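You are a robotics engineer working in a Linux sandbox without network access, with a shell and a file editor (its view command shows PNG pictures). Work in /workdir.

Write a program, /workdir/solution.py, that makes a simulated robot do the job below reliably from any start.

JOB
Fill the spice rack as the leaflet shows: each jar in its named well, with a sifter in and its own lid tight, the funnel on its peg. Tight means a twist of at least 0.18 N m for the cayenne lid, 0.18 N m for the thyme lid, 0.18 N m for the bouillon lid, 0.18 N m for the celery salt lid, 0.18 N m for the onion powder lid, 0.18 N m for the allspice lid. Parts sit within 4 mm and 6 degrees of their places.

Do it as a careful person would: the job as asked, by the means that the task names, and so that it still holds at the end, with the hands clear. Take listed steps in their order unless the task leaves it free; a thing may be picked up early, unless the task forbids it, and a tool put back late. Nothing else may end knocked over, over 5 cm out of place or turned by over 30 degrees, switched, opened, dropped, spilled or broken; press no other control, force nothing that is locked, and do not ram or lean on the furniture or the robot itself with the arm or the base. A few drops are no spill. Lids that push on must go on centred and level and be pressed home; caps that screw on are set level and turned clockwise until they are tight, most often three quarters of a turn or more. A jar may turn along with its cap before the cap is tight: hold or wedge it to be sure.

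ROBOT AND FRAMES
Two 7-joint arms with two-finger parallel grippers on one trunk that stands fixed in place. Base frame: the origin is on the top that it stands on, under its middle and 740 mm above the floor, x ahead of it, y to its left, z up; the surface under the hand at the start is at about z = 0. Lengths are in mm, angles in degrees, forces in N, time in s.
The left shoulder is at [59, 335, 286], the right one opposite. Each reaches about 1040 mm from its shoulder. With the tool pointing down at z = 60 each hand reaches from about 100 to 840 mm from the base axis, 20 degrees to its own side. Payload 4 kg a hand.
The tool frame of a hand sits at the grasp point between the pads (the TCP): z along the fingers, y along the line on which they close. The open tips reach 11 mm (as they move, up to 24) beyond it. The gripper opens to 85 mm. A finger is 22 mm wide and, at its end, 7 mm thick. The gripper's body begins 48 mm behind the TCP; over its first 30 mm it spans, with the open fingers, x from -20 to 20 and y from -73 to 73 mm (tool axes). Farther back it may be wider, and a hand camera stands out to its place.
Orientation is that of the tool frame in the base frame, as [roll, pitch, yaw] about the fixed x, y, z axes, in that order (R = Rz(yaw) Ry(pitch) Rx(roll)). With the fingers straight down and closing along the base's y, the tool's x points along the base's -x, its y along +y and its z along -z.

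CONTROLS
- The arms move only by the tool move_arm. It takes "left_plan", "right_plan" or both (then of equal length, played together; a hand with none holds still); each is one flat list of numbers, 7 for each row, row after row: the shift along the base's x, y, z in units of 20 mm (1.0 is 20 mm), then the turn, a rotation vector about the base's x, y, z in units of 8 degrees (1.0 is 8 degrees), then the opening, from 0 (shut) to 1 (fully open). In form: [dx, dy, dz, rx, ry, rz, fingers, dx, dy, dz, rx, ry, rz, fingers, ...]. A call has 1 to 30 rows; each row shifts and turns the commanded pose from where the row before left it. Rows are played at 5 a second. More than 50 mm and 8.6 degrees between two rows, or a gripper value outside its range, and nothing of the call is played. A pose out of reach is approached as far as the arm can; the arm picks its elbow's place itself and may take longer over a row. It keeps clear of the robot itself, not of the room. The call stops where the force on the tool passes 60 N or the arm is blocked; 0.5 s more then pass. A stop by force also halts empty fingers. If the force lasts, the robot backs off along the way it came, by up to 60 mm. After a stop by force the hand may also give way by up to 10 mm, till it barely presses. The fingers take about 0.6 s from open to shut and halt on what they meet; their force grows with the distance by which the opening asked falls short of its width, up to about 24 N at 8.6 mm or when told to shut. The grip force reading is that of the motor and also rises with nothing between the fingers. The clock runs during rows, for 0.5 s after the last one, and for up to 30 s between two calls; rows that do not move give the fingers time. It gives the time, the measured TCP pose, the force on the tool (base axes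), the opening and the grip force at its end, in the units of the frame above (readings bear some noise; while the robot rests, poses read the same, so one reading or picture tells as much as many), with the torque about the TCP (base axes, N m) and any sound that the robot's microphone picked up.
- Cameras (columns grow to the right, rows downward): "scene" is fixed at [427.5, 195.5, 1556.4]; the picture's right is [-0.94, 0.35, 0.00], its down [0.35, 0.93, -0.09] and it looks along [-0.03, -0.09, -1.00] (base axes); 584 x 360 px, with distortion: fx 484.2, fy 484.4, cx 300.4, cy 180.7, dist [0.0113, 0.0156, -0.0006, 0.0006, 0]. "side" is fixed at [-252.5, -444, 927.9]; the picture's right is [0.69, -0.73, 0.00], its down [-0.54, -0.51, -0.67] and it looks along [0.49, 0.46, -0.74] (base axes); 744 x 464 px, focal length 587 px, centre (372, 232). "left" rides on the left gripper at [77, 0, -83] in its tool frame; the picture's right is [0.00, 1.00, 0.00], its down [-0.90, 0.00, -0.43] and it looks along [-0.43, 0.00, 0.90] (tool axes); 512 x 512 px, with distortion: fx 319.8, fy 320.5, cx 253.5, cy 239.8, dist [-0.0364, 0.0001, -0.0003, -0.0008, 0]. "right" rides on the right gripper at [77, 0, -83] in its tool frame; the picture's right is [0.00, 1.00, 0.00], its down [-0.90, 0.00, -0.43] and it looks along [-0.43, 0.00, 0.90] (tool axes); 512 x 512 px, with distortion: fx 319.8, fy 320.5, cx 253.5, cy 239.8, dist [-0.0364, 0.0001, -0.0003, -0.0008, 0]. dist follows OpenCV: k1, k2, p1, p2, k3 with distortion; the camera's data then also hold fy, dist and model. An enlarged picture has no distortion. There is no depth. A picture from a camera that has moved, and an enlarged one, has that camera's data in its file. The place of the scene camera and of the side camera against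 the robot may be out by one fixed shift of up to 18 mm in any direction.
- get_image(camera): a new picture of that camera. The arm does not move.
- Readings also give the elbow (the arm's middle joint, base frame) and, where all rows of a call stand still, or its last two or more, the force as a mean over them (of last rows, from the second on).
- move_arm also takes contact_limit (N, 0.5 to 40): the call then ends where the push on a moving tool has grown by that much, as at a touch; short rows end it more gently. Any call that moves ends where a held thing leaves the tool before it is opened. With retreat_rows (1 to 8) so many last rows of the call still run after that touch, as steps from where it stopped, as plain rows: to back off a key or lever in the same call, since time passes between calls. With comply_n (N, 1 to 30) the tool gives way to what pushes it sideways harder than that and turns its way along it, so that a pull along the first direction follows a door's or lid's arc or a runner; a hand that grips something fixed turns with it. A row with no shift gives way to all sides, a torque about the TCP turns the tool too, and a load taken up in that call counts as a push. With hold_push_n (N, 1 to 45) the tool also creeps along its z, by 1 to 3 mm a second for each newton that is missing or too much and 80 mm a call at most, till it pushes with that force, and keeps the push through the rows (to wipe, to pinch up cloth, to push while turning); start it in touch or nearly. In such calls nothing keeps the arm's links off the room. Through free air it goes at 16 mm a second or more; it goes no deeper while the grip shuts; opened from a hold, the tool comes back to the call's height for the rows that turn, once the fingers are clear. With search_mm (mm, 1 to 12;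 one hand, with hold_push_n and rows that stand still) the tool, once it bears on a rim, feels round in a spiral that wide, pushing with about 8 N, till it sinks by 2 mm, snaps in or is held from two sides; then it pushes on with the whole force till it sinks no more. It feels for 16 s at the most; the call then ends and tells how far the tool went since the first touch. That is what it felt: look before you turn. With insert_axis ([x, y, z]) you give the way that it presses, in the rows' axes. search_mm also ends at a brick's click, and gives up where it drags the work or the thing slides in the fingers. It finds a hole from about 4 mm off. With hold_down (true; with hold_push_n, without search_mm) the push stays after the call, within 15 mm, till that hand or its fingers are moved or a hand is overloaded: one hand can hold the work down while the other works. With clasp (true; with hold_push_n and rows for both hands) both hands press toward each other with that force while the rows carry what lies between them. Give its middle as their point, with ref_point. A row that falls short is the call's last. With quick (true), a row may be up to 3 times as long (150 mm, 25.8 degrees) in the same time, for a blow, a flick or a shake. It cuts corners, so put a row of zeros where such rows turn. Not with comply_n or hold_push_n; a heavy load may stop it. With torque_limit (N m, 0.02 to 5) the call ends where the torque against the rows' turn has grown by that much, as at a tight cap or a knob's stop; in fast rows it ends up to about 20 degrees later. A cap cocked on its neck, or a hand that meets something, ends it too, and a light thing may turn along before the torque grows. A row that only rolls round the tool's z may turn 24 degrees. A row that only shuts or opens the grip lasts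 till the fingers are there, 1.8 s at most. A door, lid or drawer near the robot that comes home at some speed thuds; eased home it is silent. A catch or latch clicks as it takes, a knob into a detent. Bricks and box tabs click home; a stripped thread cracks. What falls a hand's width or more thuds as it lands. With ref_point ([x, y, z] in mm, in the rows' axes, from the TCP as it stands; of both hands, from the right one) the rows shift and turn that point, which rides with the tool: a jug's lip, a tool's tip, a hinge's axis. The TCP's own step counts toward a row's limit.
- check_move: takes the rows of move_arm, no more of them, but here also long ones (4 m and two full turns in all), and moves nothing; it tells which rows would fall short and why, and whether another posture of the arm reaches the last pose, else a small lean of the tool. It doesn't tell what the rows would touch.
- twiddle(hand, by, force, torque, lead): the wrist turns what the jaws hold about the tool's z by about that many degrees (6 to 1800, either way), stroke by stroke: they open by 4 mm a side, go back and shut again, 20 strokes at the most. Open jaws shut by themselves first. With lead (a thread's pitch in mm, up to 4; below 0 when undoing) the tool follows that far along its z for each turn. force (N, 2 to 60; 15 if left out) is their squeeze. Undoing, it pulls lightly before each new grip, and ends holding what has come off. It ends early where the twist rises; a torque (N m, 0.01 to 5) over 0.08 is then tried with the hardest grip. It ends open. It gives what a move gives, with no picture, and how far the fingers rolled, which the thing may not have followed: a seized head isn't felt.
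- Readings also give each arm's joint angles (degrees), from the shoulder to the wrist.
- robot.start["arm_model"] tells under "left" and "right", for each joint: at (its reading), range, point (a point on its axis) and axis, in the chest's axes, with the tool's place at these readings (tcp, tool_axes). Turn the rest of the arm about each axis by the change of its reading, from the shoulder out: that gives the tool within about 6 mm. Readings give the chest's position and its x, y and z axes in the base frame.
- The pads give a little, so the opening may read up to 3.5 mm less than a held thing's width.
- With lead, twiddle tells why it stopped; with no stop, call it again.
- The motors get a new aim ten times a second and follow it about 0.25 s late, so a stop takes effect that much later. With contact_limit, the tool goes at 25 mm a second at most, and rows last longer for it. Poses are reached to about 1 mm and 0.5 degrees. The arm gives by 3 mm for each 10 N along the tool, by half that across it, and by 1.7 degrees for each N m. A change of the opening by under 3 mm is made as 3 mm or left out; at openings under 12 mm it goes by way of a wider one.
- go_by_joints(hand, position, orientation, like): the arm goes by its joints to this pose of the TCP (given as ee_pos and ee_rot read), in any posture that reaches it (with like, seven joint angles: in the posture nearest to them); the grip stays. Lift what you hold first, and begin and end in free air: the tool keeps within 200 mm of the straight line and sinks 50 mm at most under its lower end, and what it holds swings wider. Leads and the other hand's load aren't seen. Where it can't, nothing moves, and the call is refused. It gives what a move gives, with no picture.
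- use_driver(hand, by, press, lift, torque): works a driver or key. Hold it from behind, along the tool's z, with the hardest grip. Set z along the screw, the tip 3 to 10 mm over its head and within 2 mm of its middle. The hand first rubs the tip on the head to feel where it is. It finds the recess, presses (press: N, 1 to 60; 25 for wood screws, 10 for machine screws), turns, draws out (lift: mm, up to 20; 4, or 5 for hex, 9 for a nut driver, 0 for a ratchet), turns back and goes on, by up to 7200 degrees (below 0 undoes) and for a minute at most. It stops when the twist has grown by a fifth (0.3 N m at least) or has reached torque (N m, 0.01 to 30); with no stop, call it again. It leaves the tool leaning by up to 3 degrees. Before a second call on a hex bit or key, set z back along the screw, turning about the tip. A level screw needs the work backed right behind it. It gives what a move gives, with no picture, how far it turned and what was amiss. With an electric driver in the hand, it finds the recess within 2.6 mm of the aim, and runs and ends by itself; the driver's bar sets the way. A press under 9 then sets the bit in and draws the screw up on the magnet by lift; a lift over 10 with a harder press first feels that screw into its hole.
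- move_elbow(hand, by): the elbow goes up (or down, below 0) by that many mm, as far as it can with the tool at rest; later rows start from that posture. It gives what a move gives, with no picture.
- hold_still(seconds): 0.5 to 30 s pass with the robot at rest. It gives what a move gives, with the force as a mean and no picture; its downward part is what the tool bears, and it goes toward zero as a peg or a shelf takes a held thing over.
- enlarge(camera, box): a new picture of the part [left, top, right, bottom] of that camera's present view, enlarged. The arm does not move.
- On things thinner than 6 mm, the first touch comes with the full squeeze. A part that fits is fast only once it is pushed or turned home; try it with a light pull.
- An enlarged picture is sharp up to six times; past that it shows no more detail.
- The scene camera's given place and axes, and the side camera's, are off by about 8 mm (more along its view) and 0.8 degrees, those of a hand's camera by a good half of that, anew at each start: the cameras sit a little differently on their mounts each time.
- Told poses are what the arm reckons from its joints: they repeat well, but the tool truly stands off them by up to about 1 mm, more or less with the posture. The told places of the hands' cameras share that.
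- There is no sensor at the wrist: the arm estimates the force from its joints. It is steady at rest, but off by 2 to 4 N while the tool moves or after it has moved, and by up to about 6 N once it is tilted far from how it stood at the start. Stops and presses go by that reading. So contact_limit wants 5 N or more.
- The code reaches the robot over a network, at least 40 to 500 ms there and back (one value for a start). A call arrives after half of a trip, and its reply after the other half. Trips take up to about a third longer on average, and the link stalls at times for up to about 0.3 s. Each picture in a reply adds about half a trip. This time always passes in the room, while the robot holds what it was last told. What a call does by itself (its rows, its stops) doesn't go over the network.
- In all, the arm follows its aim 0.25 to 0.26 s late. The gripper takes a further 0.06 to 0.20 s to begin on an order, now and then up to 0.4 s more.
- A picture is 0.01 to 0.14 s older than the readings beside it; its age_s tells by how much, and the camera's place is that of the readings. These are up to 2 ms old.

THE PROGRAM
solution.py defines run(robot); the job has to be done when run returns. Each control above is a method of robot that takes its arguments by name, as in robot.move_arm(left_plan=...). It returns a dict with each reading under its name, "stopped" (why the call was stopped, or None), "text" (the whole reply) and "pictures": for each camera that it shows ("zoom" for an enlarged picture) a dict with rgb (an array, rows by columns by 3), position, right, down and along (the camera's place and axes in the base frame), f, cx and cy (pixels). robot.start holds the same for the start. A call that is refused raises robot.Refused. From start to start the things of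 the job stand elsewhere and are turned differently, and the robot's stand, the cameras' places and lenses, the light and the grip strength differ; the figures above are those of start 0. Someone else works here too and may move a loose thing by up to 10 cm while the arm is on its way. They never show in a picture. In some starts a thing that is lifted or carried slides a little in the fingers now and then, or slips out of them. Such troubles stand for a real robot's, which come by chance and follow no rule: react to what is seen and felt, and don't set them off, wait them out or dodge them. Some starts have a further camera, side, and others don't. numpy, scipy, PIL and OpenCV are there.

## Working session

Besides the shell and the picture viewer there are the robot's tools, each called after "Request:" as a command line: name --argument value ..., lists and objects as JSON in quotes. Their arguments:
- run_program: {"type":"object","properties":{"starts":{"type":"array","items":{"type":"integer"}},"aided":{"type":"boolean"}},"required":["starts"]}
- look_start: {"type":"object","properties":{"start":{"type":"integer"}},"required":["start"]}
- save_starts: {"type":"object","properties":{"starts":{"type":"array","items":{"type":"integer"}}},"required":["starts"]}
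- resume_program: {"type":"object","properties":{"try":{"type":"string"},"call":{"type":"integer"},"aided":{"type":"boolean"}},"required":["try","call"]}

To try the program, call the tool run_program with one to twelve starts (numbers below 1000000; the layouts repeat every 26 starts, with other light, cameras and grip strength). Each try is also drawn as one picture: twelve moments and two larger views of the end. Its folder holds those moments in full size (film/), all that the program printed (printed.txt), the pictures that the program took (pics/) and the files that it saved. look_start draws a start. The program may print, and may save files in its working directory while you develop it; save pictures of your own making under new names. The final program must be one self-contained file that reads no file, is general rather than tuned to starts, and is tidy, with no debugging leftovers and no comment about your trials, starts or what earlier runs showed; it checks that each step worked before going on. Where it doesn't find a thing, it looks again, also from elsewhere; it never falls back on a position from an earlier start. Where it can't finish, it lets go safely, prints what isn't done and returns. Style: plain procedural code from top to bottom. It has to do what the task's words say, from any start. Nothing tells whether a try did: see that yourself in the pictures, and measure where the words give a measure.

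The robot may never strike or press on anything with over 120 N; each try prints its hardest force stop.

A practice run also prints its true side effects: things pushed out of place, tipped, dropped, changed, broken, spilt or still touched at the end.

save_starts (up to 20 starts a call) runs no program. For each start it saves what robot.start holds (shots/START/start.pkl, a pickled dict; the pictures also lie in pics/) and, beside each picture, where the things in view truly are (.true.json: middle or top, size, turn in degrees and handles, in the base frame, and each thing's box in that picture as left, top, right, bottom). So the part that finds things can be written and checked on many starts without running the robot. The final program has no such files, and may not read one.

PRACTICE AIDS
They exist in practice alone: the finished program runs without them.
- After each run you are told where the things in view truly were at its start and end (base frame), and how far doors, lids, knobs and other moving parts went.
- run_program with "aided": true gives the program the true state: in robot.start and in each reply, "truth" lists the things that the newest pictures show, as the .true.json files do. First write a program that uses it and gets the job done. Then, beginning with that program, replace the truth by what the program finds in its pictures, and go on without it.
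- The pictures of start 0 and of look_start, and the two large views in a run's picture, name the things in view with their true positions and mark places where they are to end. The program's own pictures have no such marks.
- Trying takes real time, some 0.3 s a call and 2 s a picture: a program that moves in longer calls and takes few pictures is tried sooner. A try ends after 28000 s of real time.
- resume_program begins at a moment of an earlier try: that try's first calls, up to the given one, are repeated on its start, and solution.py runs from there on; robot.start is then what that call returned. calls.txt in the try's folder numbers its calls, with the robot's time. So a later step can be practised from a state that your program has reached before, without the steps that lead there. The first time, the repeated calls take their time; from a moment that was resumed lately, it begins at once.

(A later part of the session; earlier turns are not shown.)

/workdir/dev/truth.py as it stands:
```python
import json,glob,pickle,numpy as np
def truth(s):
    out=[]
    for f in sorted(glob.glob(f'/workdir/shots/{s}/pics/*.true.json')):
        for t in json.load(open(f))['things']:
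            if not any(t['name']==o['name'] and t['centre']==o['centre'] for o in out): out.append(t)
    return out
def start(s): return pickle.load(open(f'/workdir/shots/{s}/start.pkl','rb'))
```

View /workdir/v/scenes0.png

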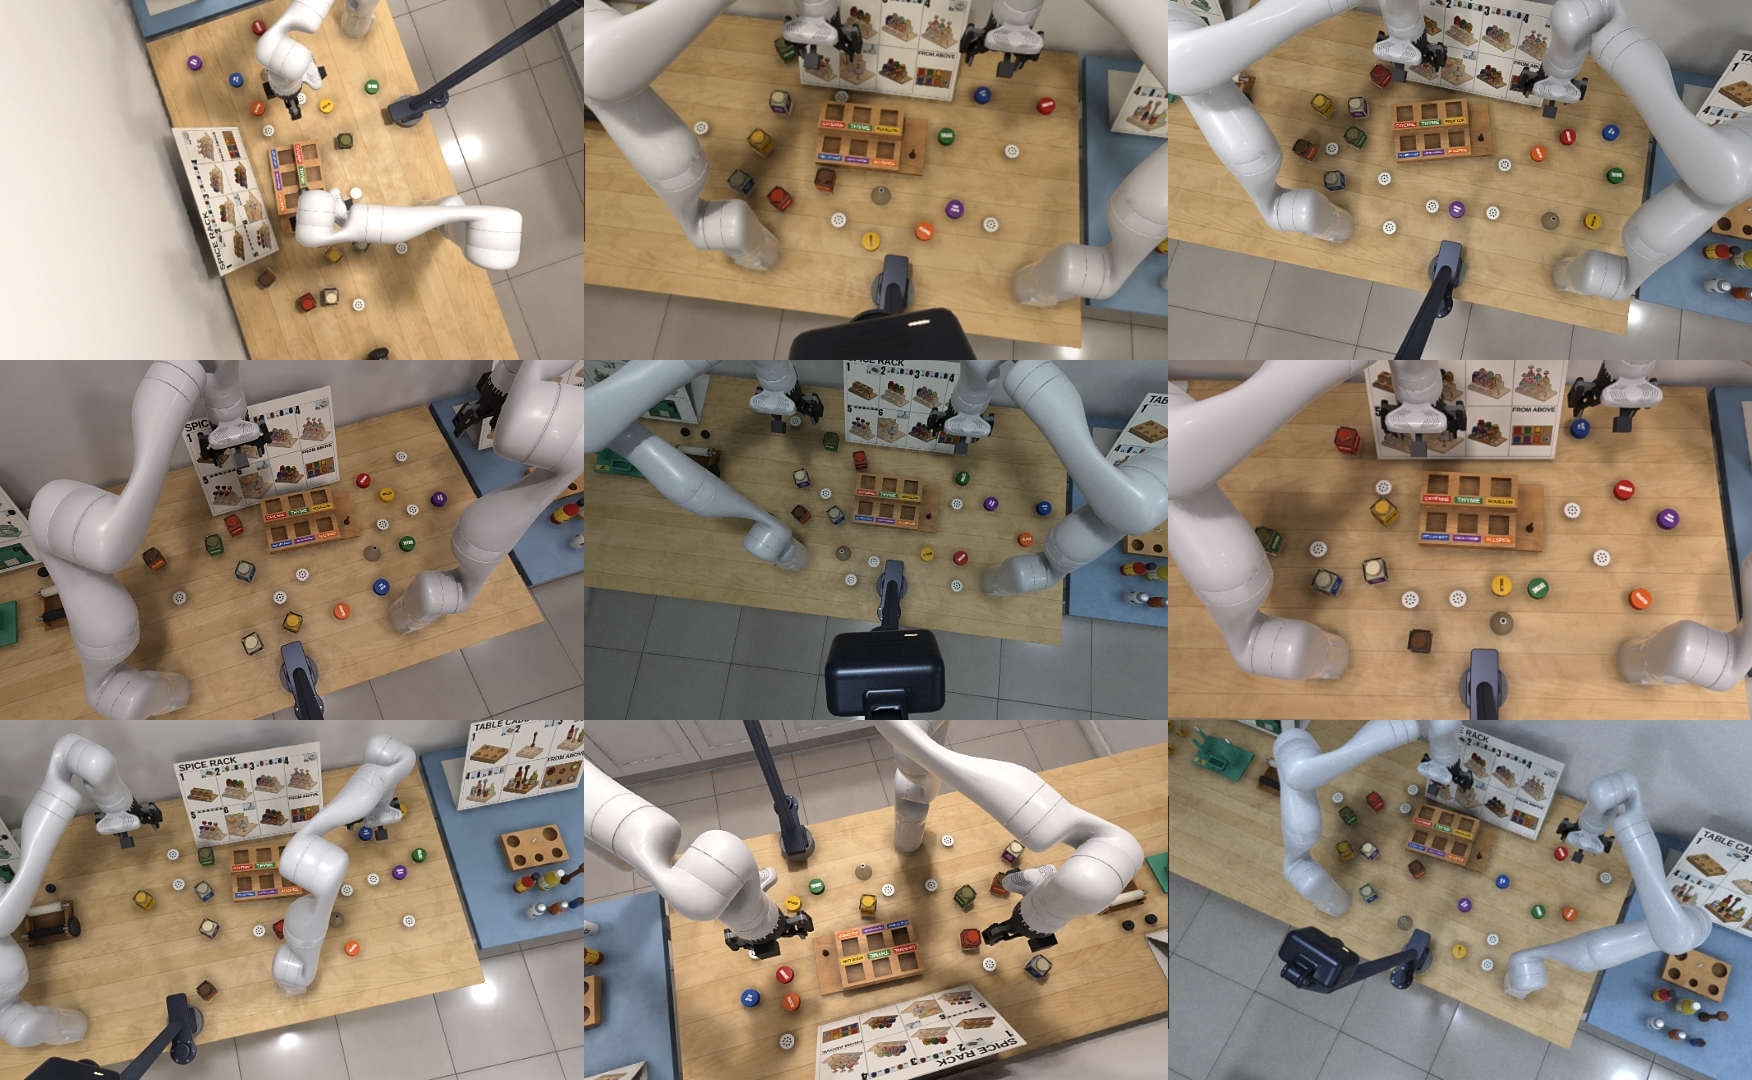

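View /workdir/v/scenes1.png

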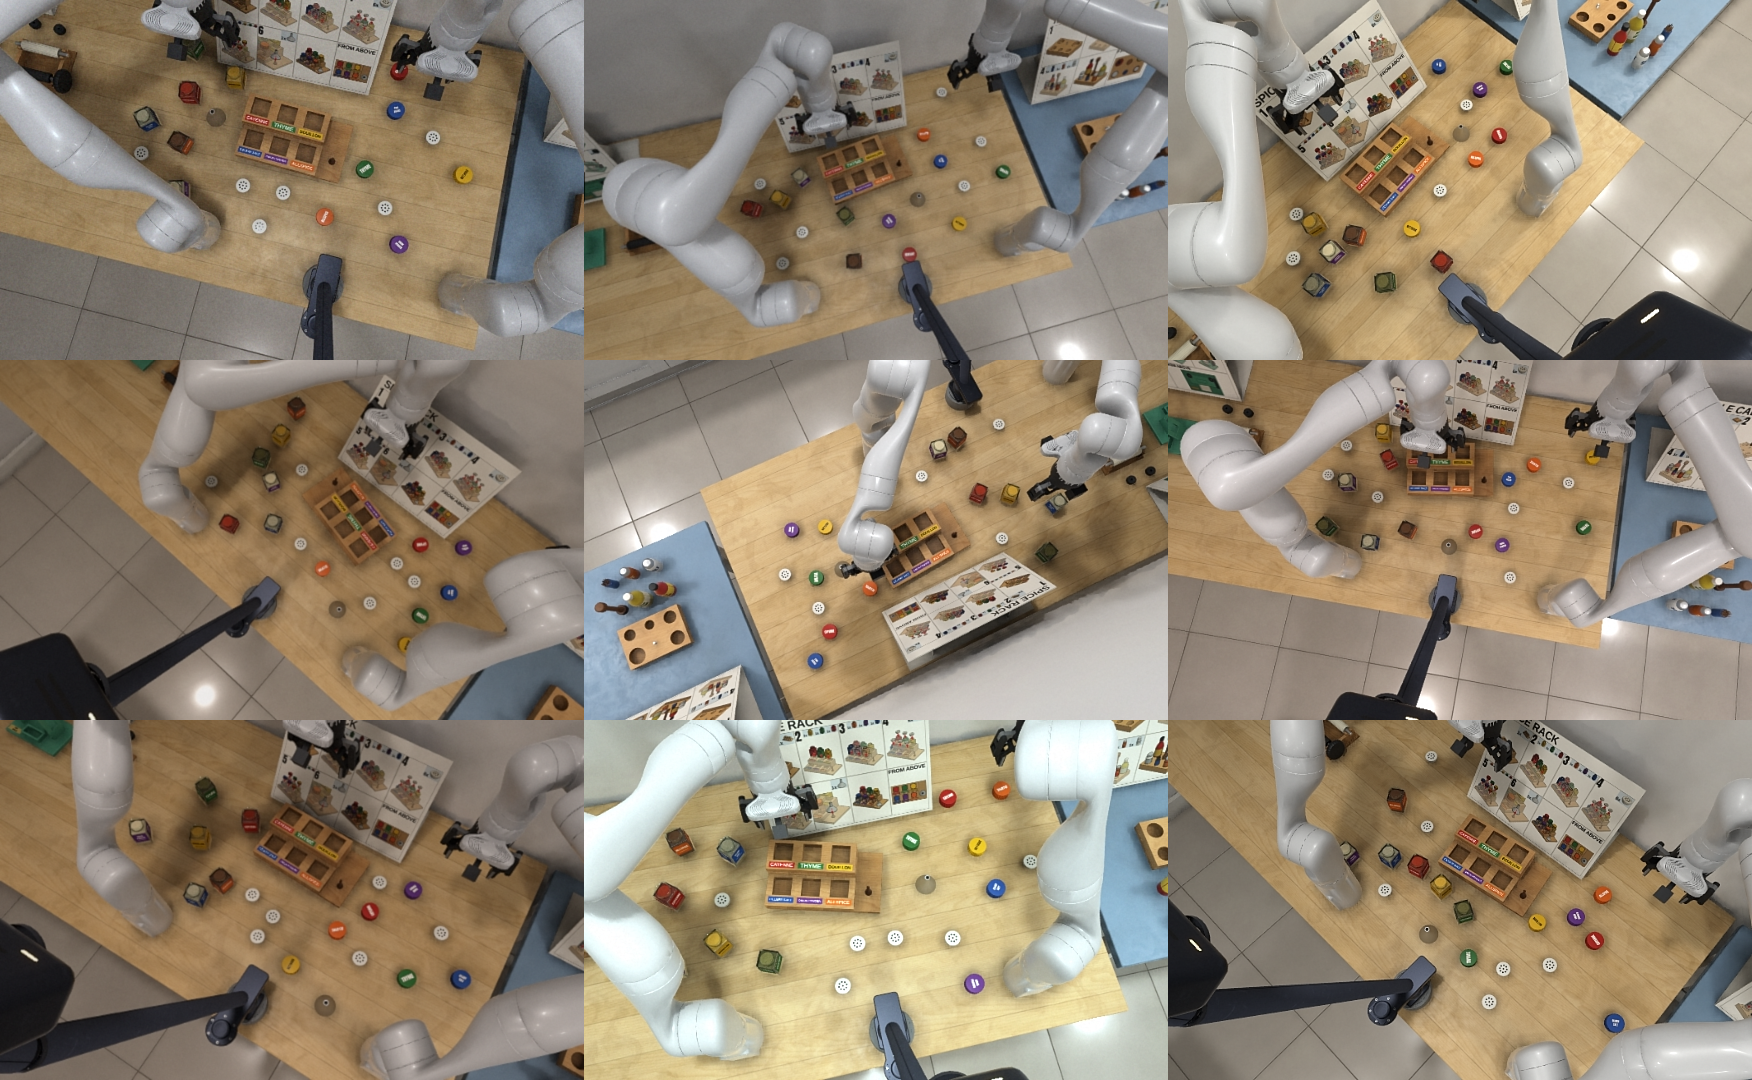

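View /workdir/v/scenes2.png

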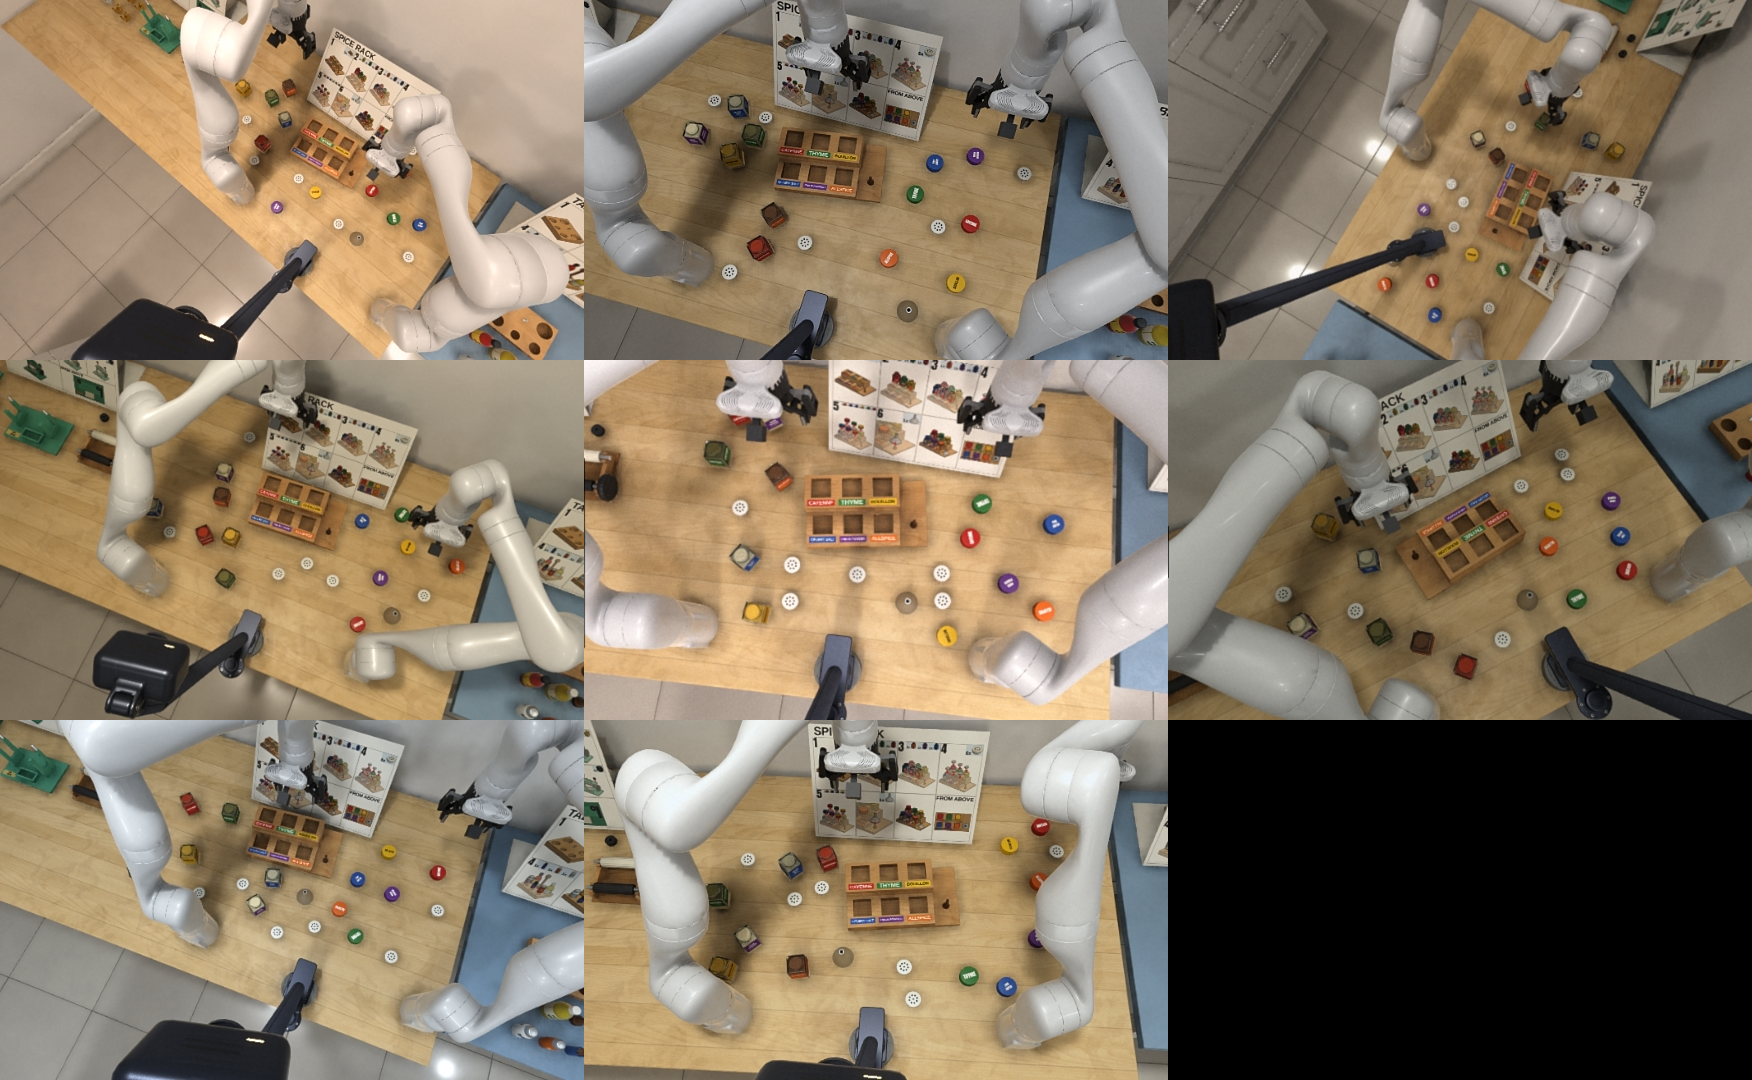

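```bash
cd /workdir; cat > solution.py <<'E'
import numpy as np, cv2
def run(robot):
    s=robot.start
    print({k:v for k,v in s.items() if k not in('pictures','arm_model','text')})
    r=robot.enlarge(camera='scene', box=[225,0,415,130]); print(r['text'], {k:(v.shape if hasattr(v,'shape') and k=='rgb' else v) for k,v in r['pictures']['zoom'].items()})
    r=robot.move_arm(left_plan=[0,2,0,0,0,0,1]*7); print(r['text']); print(list(r['pictures']), list(r))
    r=robot.enlarge(camera='scene', box=[225,0,415,130])
    r=robot.enlarge(camera='scene', box=[225,0,325,70])
    r=robot.enlarge(camera='scene', box=[315,0,415,70])
    r=robot.enlarge(camera='scene', box=[225,60,325,130])
    r=robot.enlarge(camera='scene', box=[315,60,415,130])
    r=robot.enlarge(camera='scene', box=[250,125,390,220])
    r=robot.get_image(camera='left'); print(r['text'], list(r))
    print(robot.check_move(left_plan=[0,0,-10,0,0,0,1]))
E
```

```text
(no output)
```

Request:
run_program --starts '[25]' --aided true

```text
start 25: the program ran to its end; ended at 7 s after 10 calls; force stops 0; side effects: none; picture: runs/003_start25/film.png
truly, at the start (base frame, mm): spice rack middle [369.0, -55.0, 31.0], turned -84.0 degrees; cayenne jar middle [457.0, 142.0, 41.0], turned 116.0 degrees; jar sifter middle [456.0, 353.0, 8.0], turned -169.0 degrees; thyme jar middle [340.0, 407.0, 41.0], turned -83.0 degrees; jar sifter middle [385.0, 152.0, 8.0], turned 12.0 degrees; bouillon jar middle [155.0, 360.0, 41.0], turned -8.0 degrees; jar sifter middle [350.0, 218.0, 8.0], turned -132.0 degrees; celery salt jar middle [430.0, 232.0, 41.0], turned 132.0 degrees; jar sifter middle [520.0, -456.0, 8.0], turned 2.0 degrees; onion powder jar middle [231.0, 312.0, 41.0], turned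 -138.0 degrees; jar sifter middle [189.0, -67.0, 8.0], turned 84.0 degrees; allspice jar middle [170.0, 184.0, 41.0], turned 10.0 degrees; jar sifter middle [112.0, -91.0, 8.0], turned 109.0 degrees; spice funnel middle [208.0, 83.0, 25.0], turned -162.0 degrees; cayenne lid middle [594.0, -420.0, 11.0], turned 109.0 degrees; thyme lid middle [174.0, -223.0, 11.0], turned -70.0 degrees
truly, at the end (base frame, mm): spice rack middle [369.0, -55.0, 31.0], turned -84.0 degrees; cayenne jar middle [457.0, 142.0, 41.0], turned 116.0 degrees; jar sifter middle [456.0, 353.0, 8.0], turned -169.0 degrees; thyme jar middle [340.0, 407.0, 41.0], turned -83.0 degrees; jar sifter middle [385.0, 152.0, 8.0], turned 12.0 degrees; bouillon jar middle [155.0, 360.0, 41.0], turned -8.0 degrees; jar sifter middle [350.0, 218.0, 8.0], turned -132.0 degrees; celery salt jar middle [430.0, 232.0, 41.0], turned 132.0 degrees; jar sifter middle [520.0, -456.0, 8.0], turned 2.0 degrees; onion powder jar middle [231.0, 312.0, 41.0], turned -138.0 degrees; jar sifter middle [189.0, -67.0, 8.0], turned 84.0 degrees; allspice jar middle [170.0, 184.0, 41.0], turned 10.0 degrees; jar sifter middle [112.0, -91.0, 8.0], turned 109.0 degrees; spice funnel middle [208.0, 83.0, 25.0], turned -162.0 degrees; cayenne lid middle [594.0, -420.0, 11.0], turned 109.0 degrees; thyme lid middle [174.0, -223.0, 11.0], turned -70.0 degrees
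force', 'right_joint angles', 'right_elbow', "left joints allow a turn about the tool's z of", 'chest position', 'chest axes', 'truth', 'pictures']
taken ['stopped', 'text', 'taken', 'truth', 'pictures']
{'stopped': None, 'text': 'every row is in reach', 'every row is in reach': '', 'truth': [{'name': 'spice rack', 'centre': [369.0, -55.0, 31.0], 'size': [280.0, 160.0, 62.0], 'yaw': -84.0, 'tilt': 0, 'foot_top_z': [0.0, 62.0]}, {'name': 'cayenne jar', 'centre': [457.0, 142.0, 41.0], 'size': [44.0, 44.0, 82.0], 'yaw': 116.0, 'tilt': 0, 'foot_top_z': [0.0, 82.0]}, {'name': 'jar sifter', 'centre': [456.0, 353.0, 8.0], 'size': [37.0, 37.0, 15.0], 'yaw': -169.0, 'tilt': 0, 'foot_top_z': [0.0, 15.0]}, {'name': 'thyme jar', 'centre': [340.0, 407.0, 41.0], 'size': [44.0, 44.0, 82.0], 'yaw': -83.0, 'tilt': 0, 'foot_top_z': [0.0, 82.0]}, {'name': 'jar sifter', 'centre': [385.0, 152.0, 8.0], 'size': [37.0, 37.0, 15.0], 'yaw': 12.0, 'tilt': 0, 'foot_top_z': [0.0, 15.0]}, {'name': 'bouillon jar', 'centre': [155.0, 360.0, 41.0], 'size': [44.0, 44.0, 82.0], 'yaw': -8.0, 'tilt': 0, 'foot_top_z': [0.0, 82.0]}, {'name': 'jar sifter', 'centre': [350.0, 218.0, 8.0], 'size': [37.0, 37.0, 15.0], 'yaw': -132.0, 'tilt': 0, 'foot_top_z': [0.0, 15.0]}, {'name': 'celery salt jar', 'centre': [430.0, 232.0, 41.0], 'size': [44.0, 44.0, 82.0], 'yaw': 132.0, 'tilt': 0, 'foot_top_z': [0.0, 82.0]}, {'name': 'jar sifter', 'centre': [520.0, -456.0, 8.0], 'size': [37.0, 37.0, 15.0], 'yaw': 2.0, 'tilt': 0, 'foot_top_z': [0.0, 15.0]}, {'name': 'onion powder jar', 'centre': [231.0, 312.0, 41.0], 'size': [44.0, 44.0, 82.0], 'yaw': -138.0, 'tilt': 0, 'foot_top_z': [0.0, 82.0]}, {'name': 'jar sifter', 'centre': [189.0, -67.0, 8.0], 'size': [37.0, 37.0, 15.0], 'yaw': 84.0, 'tilt': 0, 'foot_top_z': [0.0, 15.0]}, {'name':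 'allspice jar', 'centre': [170.0, 184.0, 41.0], 'size': [44.0, 44.0, 82.0], 'yaw': 10.0, 'tilt': 0, 'foot_top_z': [0.0, 82.0]}, {'name': 'jar sifter', 'centre': [112.0, -91.0, 8.0], 'size': [37.0, 37.0, 15.0], 'yaw': 109.0, 'tilt': 0, 'foot_top_z': [0.0, 15.0]}, {'name': 'spice funnel', 'centre': [208.0, 83.0, 25.0], 'size': [53.0, 53.0, 50.0], 'yaw': -162.0, 'tilt': 0, 'foot_top_z': [0.0, 50.0]}, {'name': 'cayenne lid', 'centre': [594.0, -420.0, 11.0], 'size': [45.0, 45.0, 21.0], 'yaw': 109.0, 'tilt': 0, 'foot_top_z': [0.0, 21.0]}, {'name': 'thyme lid', 'centre': [174.0, -223.0, 11.0], 'size': [45.0, 45.0, 21.0], 'yaw': -70.0, 'tilt': 0, 'foot_top_z': [0.0, 21.0]}], 'pictures': {}}
```

```bash
cd /workdir; ls -R runs/003_start25 | head -70; cat runs/003_start25/calls.txt; cut -c1-1500 runs/003_start25/printed.txt | grep -v "^{'stopped" | head -60
```

```text
runs/003_start25:
calls.txt
film
film.png
pics
printed.txt
solution.py

runs/003_start25/film:
00_0s.png
01_0s.png
02_0s.png
03_5s.png
04_5s.png
05_5s.png
06_5s.png
07_5s.png
08_5s.png
09_7s.png
10_7s.png
11_7s.png

runs/003_start25/pics:
000_left.json
000_left.png
000_right.json
000_right.png
000_scene.json
000_scene.png
000_side.json
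000_side.png
001_zoom.json
001_zoom.png
003_zoom.json
003_zoom.png
004_zoom.json
004_zoom.png
005_zoom.json
005_zoom.png
006_zoom.json
006_zoom.png
007_zoom.json
007_zoom.png
009_zoom.json
009_zoom.png
010_left.json
010_left.png
1 0.2 s enlarge
2 2.9 s move_arm
3 3.3 s enlarge
4 3.8 s enlarge
5 4.3 s enlarge
6 4.9 s enlarge
7 5.4 s enlarge
8 5.9 s enlarge
9 6.4 s get_image
10 6.9 s check_move
2.77 times; it has an f, cx and cy of its own {'position': array([-105.7,  -32.1, 1146.7]), 'right': array([ 0.0509, -0.9987,  0.    ]), 'down': array([-0.9249, -0.0471, -0.3773]), 'along': array([ 0.3768,  0.0192, -0.9261]), 'f': 1358.9, 'cx': 237.8, 'cy': 499.6, 'age_s': 0.047, 'rgb': (359, 584, 3)}
t: 2.9
left_ee_pos: [456.8, 321.2, 363.6]
left_ee_rot: [-179.9, 0.0, 179.8]
left_ft_force: [2.1, 0.3, -1.0]
left_moment: [-0.19, 0.06, -0.12]
left_grip_width: 85.1
left_grip_force: 0.1
left_joint angles: [-12.5, 12.4, -17.3, 82.6, 3.6, 85.5, 175.4]
left_elbow: [145.0, 355.0, 696.9]
right_ee_pos: [537.9, -421.4, 261.5]
right_ee_rot: [179.8, 0.2, 179.9]
right_ft_force: [-0.3, 0.2, -0.4]
right_moment: [-0.01, 0.0, 0.03]
right_grip_width: 85.1
right_grip_force: 0.1
right_joint angles: [20.8, 32.6, 54.0, 82.4, -26.7, 78.2, -146.0]
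right_elbow: [279.1, -255.1, 636.9]
left joints allow a turn about the tool's z of: [0.0, -360.0]
chest position: [0.1, 0.3, 285.9]
chest axes: [[1.0, 0.0, 0.0], [0.0, 1.0, 0.0], [0.0, 0.0, 1.0]]
[] ['stopped', 'text', 't', 'left_ee_pos', 'left_ee_rot', 'left_ft_force', 'left_moment', 'left_grip_width', 'left_grip_force', 'left_joint angles', 'left_elbow', 'right_ee_pos', 'right_ee_rot', 'right_ft_force', 'right_moment', 'right_grip_width', 'right_grip_force', 'right_joint angles', 'right_elbow', "left joints allow a turn about the tool's z of", 'chest position', 'chest axes', 'truth', 'pictures']
taken ['stopped', 'text', 'taken', 'truth', 'pictures']
```

```bash
cd /workdir; python3 -c "
import cv2,numpy as np
P='runs/003_start25/pics/'
ims=[cv2.imread(P+f'{k:03d}_zoom.png') for k in (4,5,6,7,9,3)]
print([i.shape for i in ims])
ims=[cv2.resize(i,(730,450),interpolation=cv2.INTER_CUBIC) for i in ims]
cv2.imwrite('v/a.png',np.vstack([np.hstack(ims[0:2]),np.hstack(ims[2:4]),np.hstack(ims[4:6])]))
"; head -c 1200 runs/003_start25/printed.txt | tail -c 600; cat runs/003_start25/pics/*zoom.json
```

```text
[(359, 584, 3), (359, 584, 3), (359, 584, 3), (359, 584, 3), (359, 584, 3), (359, 584, 3)]
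79.1, -255.1, 636.9], 'chest position': [0.1, 0.3, 285.9], 'chest axes': [[1.0, 0.0004, 0.0], [-0.0004, 1.0, 0.0], [0.0, 0.0, 1.0]], 'truth': [{'name': 'spice rack', 'centre': [369.0, -55.0, 31.0], 'size': [280.0, 160.0, 62.0], 'yaw': -84.0, 'tilt': 0, 'foot_top_z': [0.0, 62.0]}, {'name': 'cayenne jar', 'centre': [457.0, 142.0, 41.0], 'size': [44.0, 44.0, 82.0], 'yaw': 116.0, 'tilt': 0, 'foot_top_z': [0.0, 82.0]}, {'name': 'jar sifter', 'centre': [456.0, 353.0, 8.0], 'size': [37.0, 37.0, 15.0], 'yaw': -169.0, 'tilt': 0, 'foot_top_z': [0.0, 15.0]}, {'name': 'thyme jar', 'centre': [340.0, 407.0,{"position": [-105.7, -32.1, 1146.7], "right": [0.0509, -0.9987, 0.0], "down": [-0.9249, -0.0471, -0.3773], "along": [0.3768, 0.0192, -0.9261], "f": 1358.9, "cx": 237.8, "cy": 499.6, "age_s": 0.047}{"position": [-105.7, -32.1, 1146.7], "right": [0.0509, -0.9987, 0.0], "down": [-0.9249, -0.0471, -0.3773], "along": [0.3768, 0.0192, -0.9261], "f": 1358.9, "cx": 237.8, "cy": 499.6, "age_s": 0.031}{"position": [-105.7, -32.1, 1146.7], "right": [0.0509, -0.9987, 0.0], "down": [-0.9249, -0.0471, -0.3773], "along": [0.3768, 0.0192, -0.9261], "f": 2525.8, "cx": 422.7, "cy": 929.1, "age_s": 0.049}{"position": [-105.7, -32.1, 1146.7], "right": [0.0509, -0.9987, 0.0], "down": [-0.9249, -0.0471, -0.3773], "along": [0.3768, 0.0192, -0.9261], "f": 2525.8, "cx": -40.1, "cy": 928.7, "age_s": 0.023}{"position": [-105.7, -32.1, 1146.7], "right": [0.0509, -0.9987, 0.0], "down": [-0.9249, -0.0471, -0.3773], "along": [0.3768, 0.0192, -0.9261], "f": 2519.8, "cx": 422.7, "cy": 619.9, "age_s": 0.048}{"position": [-105.7, -32.1, 1146.7], "right": [0.0509, -0.9987, 0.0], "down": [-0.9249, -0.0471, -0.3773], "along": [0.3768, 0.0192, -0.9261], "f": 2516.8, "cx": -39.4, "cy": 619.1, "age_s": 0.045}{"position":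 [-105.7, -32.1, 1146.7], "right": [0.0509, -0.9987, 0.0], "down": [-0.9249, -0.0471, -0.3773], "along": [0.3768, 0.0192, -0.9261], "f": 1854.1, "cx": 217.8, "cy": 210.5, "age_s": 0.033}
```

View /workdir/v/a.png

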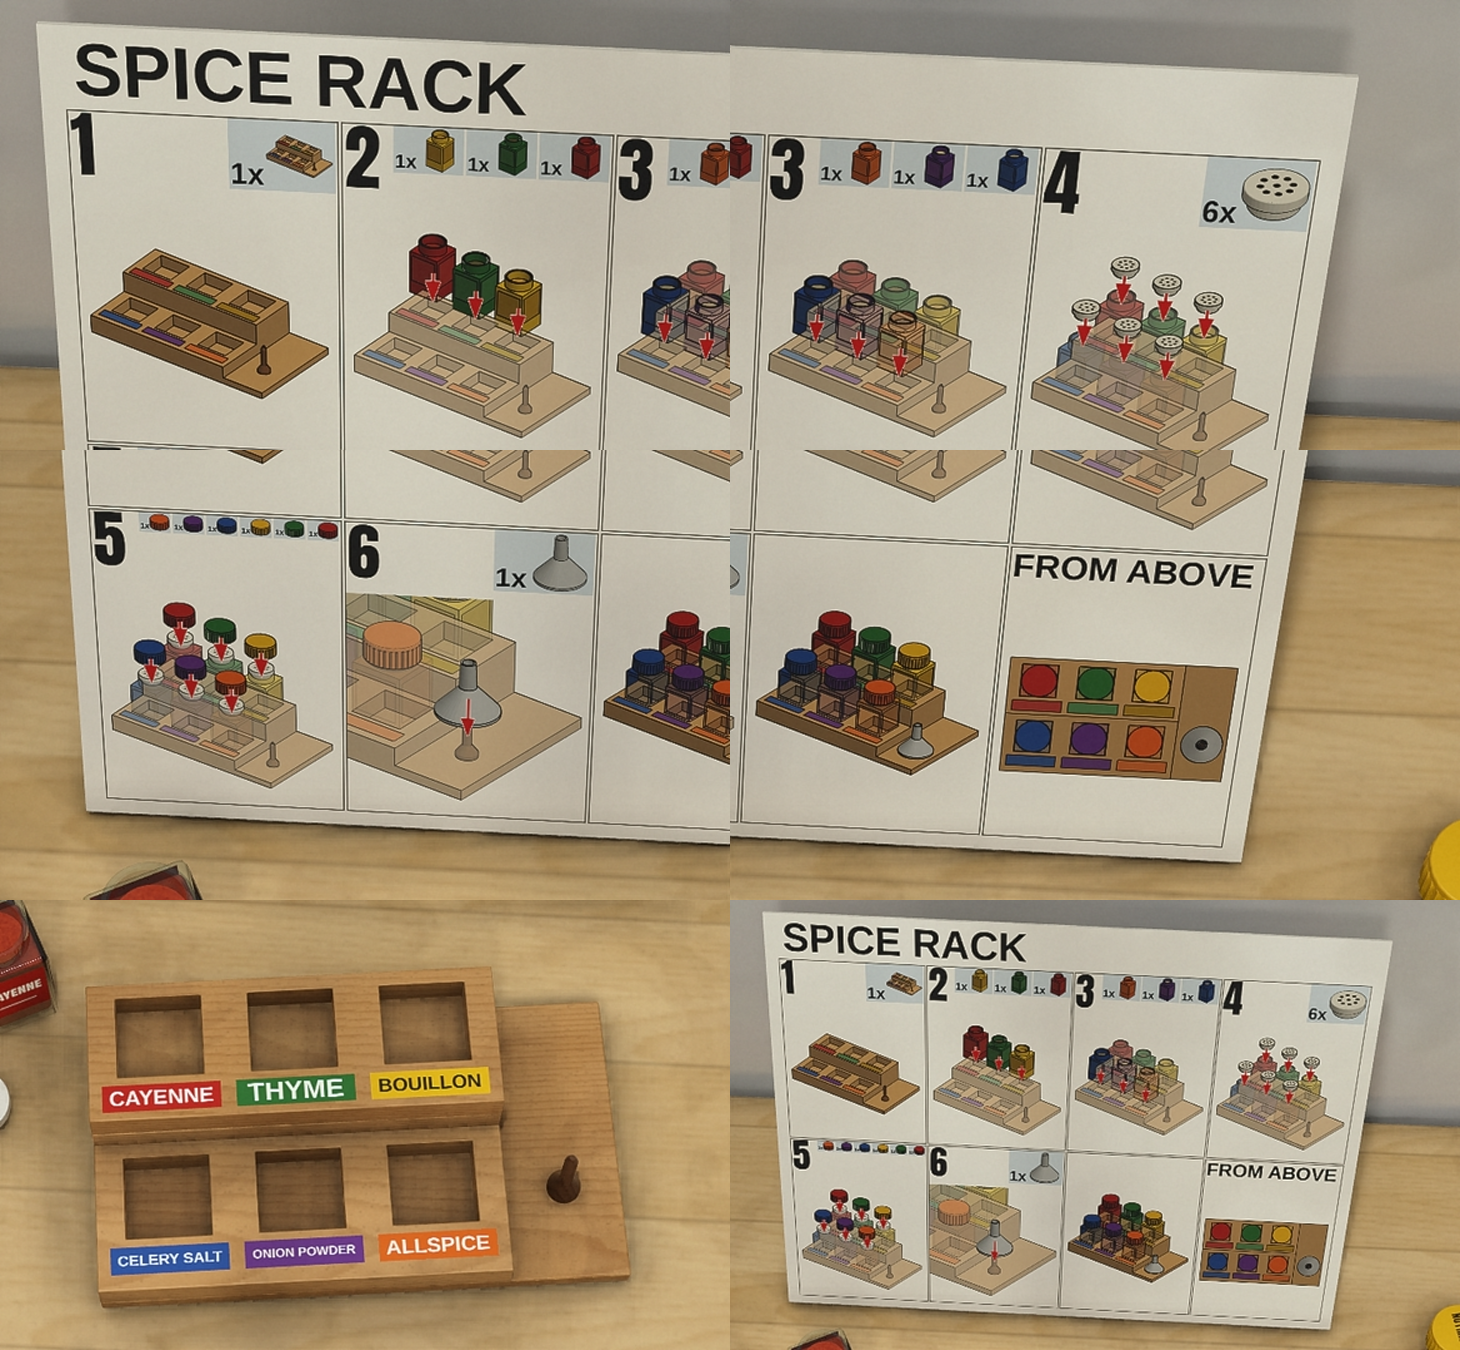

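View /workdir/runs/003_start25/film.png

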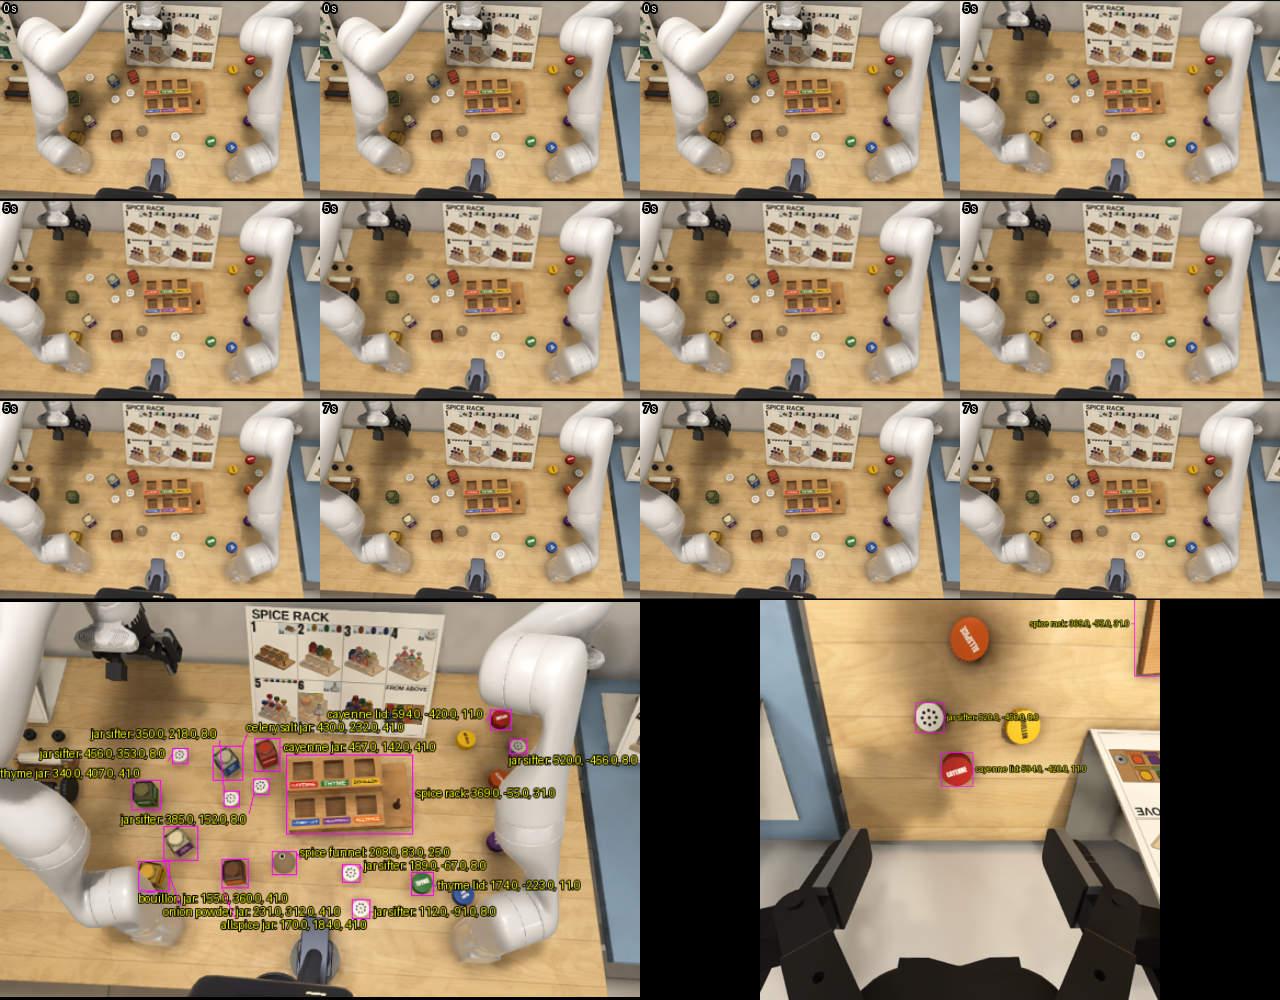

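```bash
cd /workdir
cat > solution.py <<'E'
import numpy as np, cv2, pickle
from scipy.spatial.transform import Rotation as Rot
S={}
def wrap(a): return (a+180)%360-180
BASE={'left':np.array([60,330.]),'right':np.array([60,-330.])}
def upd(r):
    S.update({k:v for k,v in r.items() if k not in('pictures','truth')}); return r
def pose(h): return np.array(S[h+'_ee_pos']), Rot.from_euler('xyz',S[h+'_ee_rot'],degrees=True).as_matrix()
def down(a):
    c,s=np.cos(np.radians(a)),np.sin(np.radians(a)); return np.array([[c,s,0],[s,-c,0],[0,0,-1.]])
def radial(h,p): d=p[:2]-BASE[h]; return np.degrees(np.arctan2(d[1],d[0]))
def go(robot,h,p,a,grip=1,tilt=0):
    p=np.array(p,float); p0,R0=pose(h)
    a0=np.degrees(np.arctan2(R0[0,1],-R0[1,1]))
    sg=-1 if h=='left' else 1
    rel0=sg*S[h+'_joint angles'][6]; rel0=rel0+wrap(a0-radial(h,p0)-rel0)
    da=wrap(a-radial(h,p))-rel0+wrap(radial(h,p)-radial(h,p0))
    T1=Rot.from_euler('y',tilt,degrees=True); T0=Rot.from_matrix(down(a0).T@R0)
    n=int(max(np.linalg.norm(p-p0)/40,abs(da)/7.5+np.degrees((T1*T0.inv()).magnitude())/7.5,1))+1
    rows=[];Rp=R0
    for i in range(1,n+1):
        R=down(a0+da*i/n)@(T0*Rot.from_rotvec((T0.inv()*T1).as_rotvec()*i/n)).as_matrix()
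        rows.append([*((p-p0)/n/20),*(Rot.from_matrix(R@Rp.T).as_rotvec(degrees=True)/8),grip]); Rp=R
    for k in range(0,n,30):
        r=upd(robot.move_arm(**{h+'_plan':[float(x) for row in rows[k:k+30] for x in row]}))
    print(h,'go',p,a,'->',S[h+'_ee_pos'],S[h+'_ee_rot'],'rel',round(wrap(a-radial(h,p))),S[h+'_joint angles'],S[h+'_ft_force'],S[h+'_moment'],r['stopped'],S['t'],[ (k,v) for k,v in r.items() if 'allow' in k])
def look(robot,h,target,dist,a,tilt=0,zoom=None):
    R=down(a)@Rot.from_euler('y',tilt,degrees=True).as_matrix()
    ray=R@np.array([-0.25,0,0.968])
    cam=np.array(target,float)-ray*dist
    go(robot,h,cam-R@np.array([77,0,-83.]),a,1,tilt)
    robot.get_image(camera=h)
    if zoom: robot.enlarge(camera=h,box=zoom)
def run(robot):
    upd(robot.start)
    rack=[369,-55,40]
    for a,d,t in [(-100,330,0),(-45,330,0),(-135,300,10),(-170,280,0),(-170,280,-25),(-90,280,0),(45,380,0),(90,300,0)]:
        look(robot,'left',rack,d,a,t)
    Z=[156,80,356,280]
    look(robot,'left',[208,83,25],230,20,0,Z)
    look(robot,'left',[170,184,50],230,10,0,Z)
    look(robot,'left',[170,184,50],230,10,-30,Z)
    look(robot,'left',[457,142,50],230,116,0,Z)
    look(robot,'left',[457,142,50],230,116,-30,Z)
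    look(robot,'left',[430,232,50],230,42,0,Z)
    look(robot,'left',[340,407,50],230,-83,0,Z)
    look(robot,'left',[456,353,10],230,-83,-30,Z)
    go(robot,'left',[350,450,350],-90)
    for a,d,t in [(100,330,0),(45,330,0),(135,300,10),(170,280,0),(170,280,-25),(90,280,0),(-45,380,0),(-90,300,0)]:
        look(robot,'right',rack,d,a,t)
    look(robot,'right',[174,-223,10],230,30,0,Z)
    look(robot,'right',[174,-223,10],230,30,-30,Z)
    robot.get_image(camera='side')
E
```

```text
(no output)
```

Request:
run_program --starts '[25]'

```text
start 25: the program ran to its end; ended at 106 s after 65 calls; force stops 0; side effects: none; picture: runs/004_start25/film.png
truly, at the start (base frame, mm): spice rack middle [369.0, -55.0, 31.0], turned -84.0 degrees; cayenne jar middle [457.0, 142.0, 41.0], turned 116.0 degrees; jar sifter middle [456.0, 353.0, 8.0], turned -169.0 degrees; thyme jar middle [340.0, 407.0, 41.0], turned -83.0 degrees; jar sifter middle [385.0, 152.0, 8.0], turned 12.0 degrees; bouillon jar middle [155.0, 360.0, 41.0], turned -8.0 degrees; jar sifter middle [350.0, 218.0, 8.0], turned -132.0 degrees; celery salt jar middle [430.0, 232.0, 41.0], turned 132.0 degrees; jar sifter middle [520.0, -456.0, 8.0], turned 2.0 degrees; onion powder jar middle [231.0, 312.0, 41.0], turned -138.0 degrees; jar sifter middle [189.0, -67.0, 8.0], turned 84.0 degrees; allspice jar middle [170.0, 184.0, 41.0], turned 10.0 degrees; jar sifter middle [112.0, -91.0, 8.0], turned 109.0 degrees; spice funnel middle [208.0, 83.0, 25.0], turned -162.0 degrees; cayenne lid middle [594.0, -420.0, 11.0], turned 109.0 degrees; thyme lid middle [174.0, -223.0, 11.0], turned -70.0 degrees
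truly, at the end (base frame, mm): spice rack middle [369.0, -55.0, 31.0], turned -84.0 degrees; cayenne jar middle [457.0, 142.0, 41.0], turned 116.0 degrees; jar sifter middle [456.0, 353.0, 8.0], turned -169.0 degrees; thyme jar middle [340.0, 407.0, 41.0], turned -83.0 degrees; jar sifter middle [385.0, 152.0, 8.0], turned 12.0 degrees; bouillon jar middle [155.0, 360.0, 41.0], turned -8.0 degrees; jar sifter middle [350.0, 218.0, 8.0], turned -132.0 degrees; celery salt jar middle [430.0, 232.0, 41.0], turned 132.0 degrees; jar sifter middle [520.0, -456.0, 8.0], turned 2.0 degrees; onion powder jar middle [231.0, 312.0, 41.0], turned -138.0 degrees; jar sifter middle [189.0, -67.0, 8.0], turned 84.0 degrees; allspice jar middle [170.0, 184.0, 41.0], turned 10.0 degrees; jar sifter middle [112.0, -91.0, 8.0], turned 109.0 degrees; spice funnel middle [208.0, 83.0, 25.0], turned -162.0 degrees; cayenne lid middle [594.0, -420.0, 11.0], turned 109.0 degrees; thyme lid middle [174.0, -223.0, 11.0], turned -70.0 degrees
1.9, 0.2] [0.38, -0.01, 0.05] None 72.3 [("right joints allow a turn about the tool's z of", [290.0, -130.0])]
right go [372.8890873 -51.1109127 276.44     ] 45 -> [372.1, -50.9, 276.7] [-180.0, -0.1, 44.5] rel 3 [41.2, 16.7, -0.6, 92.3, 0.2, 70.9, 2.7] [0.2, -0.8, -1.0] [0.25, -0.02, 0.04] None 75.5 [("right joints allow a turn about the tool's z of", [190.0, -230.0])]
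right go [395.85891902 -81.85891902 243.90183162] 135 -> [396.9, -82.3, 244.0] [-179.9, -10.1, 135.3] rel 99 [17.7, 21.2, -15.7, 94.3, -4.6, 67.7, 104.7] [0.6, 0.7, -0.1] [-0.06, 0.11, 0.09] None 79.7 [("right joints allow a turn about the tool's z of", [340.0, -140.0])]
right go [375.89365427 -56.21553724 228.04      ] 170 -> [375.3, -55.6, 228.0] [179.8, 0.1, 170.1] rel 129 [24.3, 21.0, -22.6, 97.8, 8.8, 62.7, 120.6] [1.7, -1.7, 1.6] [0.37, 0.14, 0.05] None 82.2 [("right joints allow a turn about the tool's z of", [360.0, -110.0])]
right go [296.98594938 -42.30197989 213.38044411] 170 -> [296.9, -43.3, 214.3] [-179.9, 24.9, 170.1] rel 119 [62.0, 12.5, -10.0, 117.7, 35.0, 51.8, 75.8] [0.2, -0.1, 0.2] [0.16, 0.07, -0.06] None 84.5 [("right joints allow a turn about the tool's z of", [260.0, -110.0])]
right go [369.   -62.   228.04] 90 -> [370.0, -61.6, 227.6] [-179.8, 0.0, 89.7] rel 49 [42.0, 18.4, 1.9, 99.6, -0.9, 62.2, 49.9] [-0.4, 2.2, 1.3] [-0.27, -0.03, 0.01] None 88.7 [("right joints allow a turn about the tool's z of", [290.0, -190.0])]
right go [381.72792206 -67.72792206 324.84      ] -45 -> [381.8, -66.1, 325.2] [-180.0, -0.2, -45.1] rel -84 [61.0, 15.4, 29.1, 86.7, -7.3, 79.9, -76.6] [0.4, -1.0, -0.2] [0.37, -0.02, -0.07] None 93.8 [("right joints allow a turn about the tool's z of", [150.0, -260.0])]
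right go [369.  -53.  247.4] -90 -> [370.0, -53.7, 246.7] [179.7, 0.4, -90.0] rel -132 [67.2, 19.5, 35.3, 97.5, -12.6, 66.9, -118.5] [0.8, -0.9, 0.7] [0.16, 0.05, 0.01] None 96.5 [("right joints allow a turn about the tool's z of", [110.0, -360.0])]
right go [ 157.11250463 -232.75        149.64      ] 30 -> [174.3, -216.8, 158.2] [-179.7, -0.1, 20.7] rel -15 [37.9, -6.4, -5.2, 145.1, -1.2, 41.1, -21.5] [1.3, -0.5, 0.1] [0.25, 0.1, 0.07] None 101.6 [("right joints allow a turn about the tool's z of", [160.0, -200.0])]
right go [ 219.84089369 -196.53374769  140.68178738] 30 -> [220.2, -196.5, 140.2] [179.6, 30.2, 29.8] rel -10 [34.5, 25.8, -1.6, 119.2, -2.3, 65.2, -4.6] [2.1, -1.1, 0.1] [0.23, 0.1, 0.02] None 104.7 [("right joints allow a turn about the tool's z of", [260.0, -280.0])]
```

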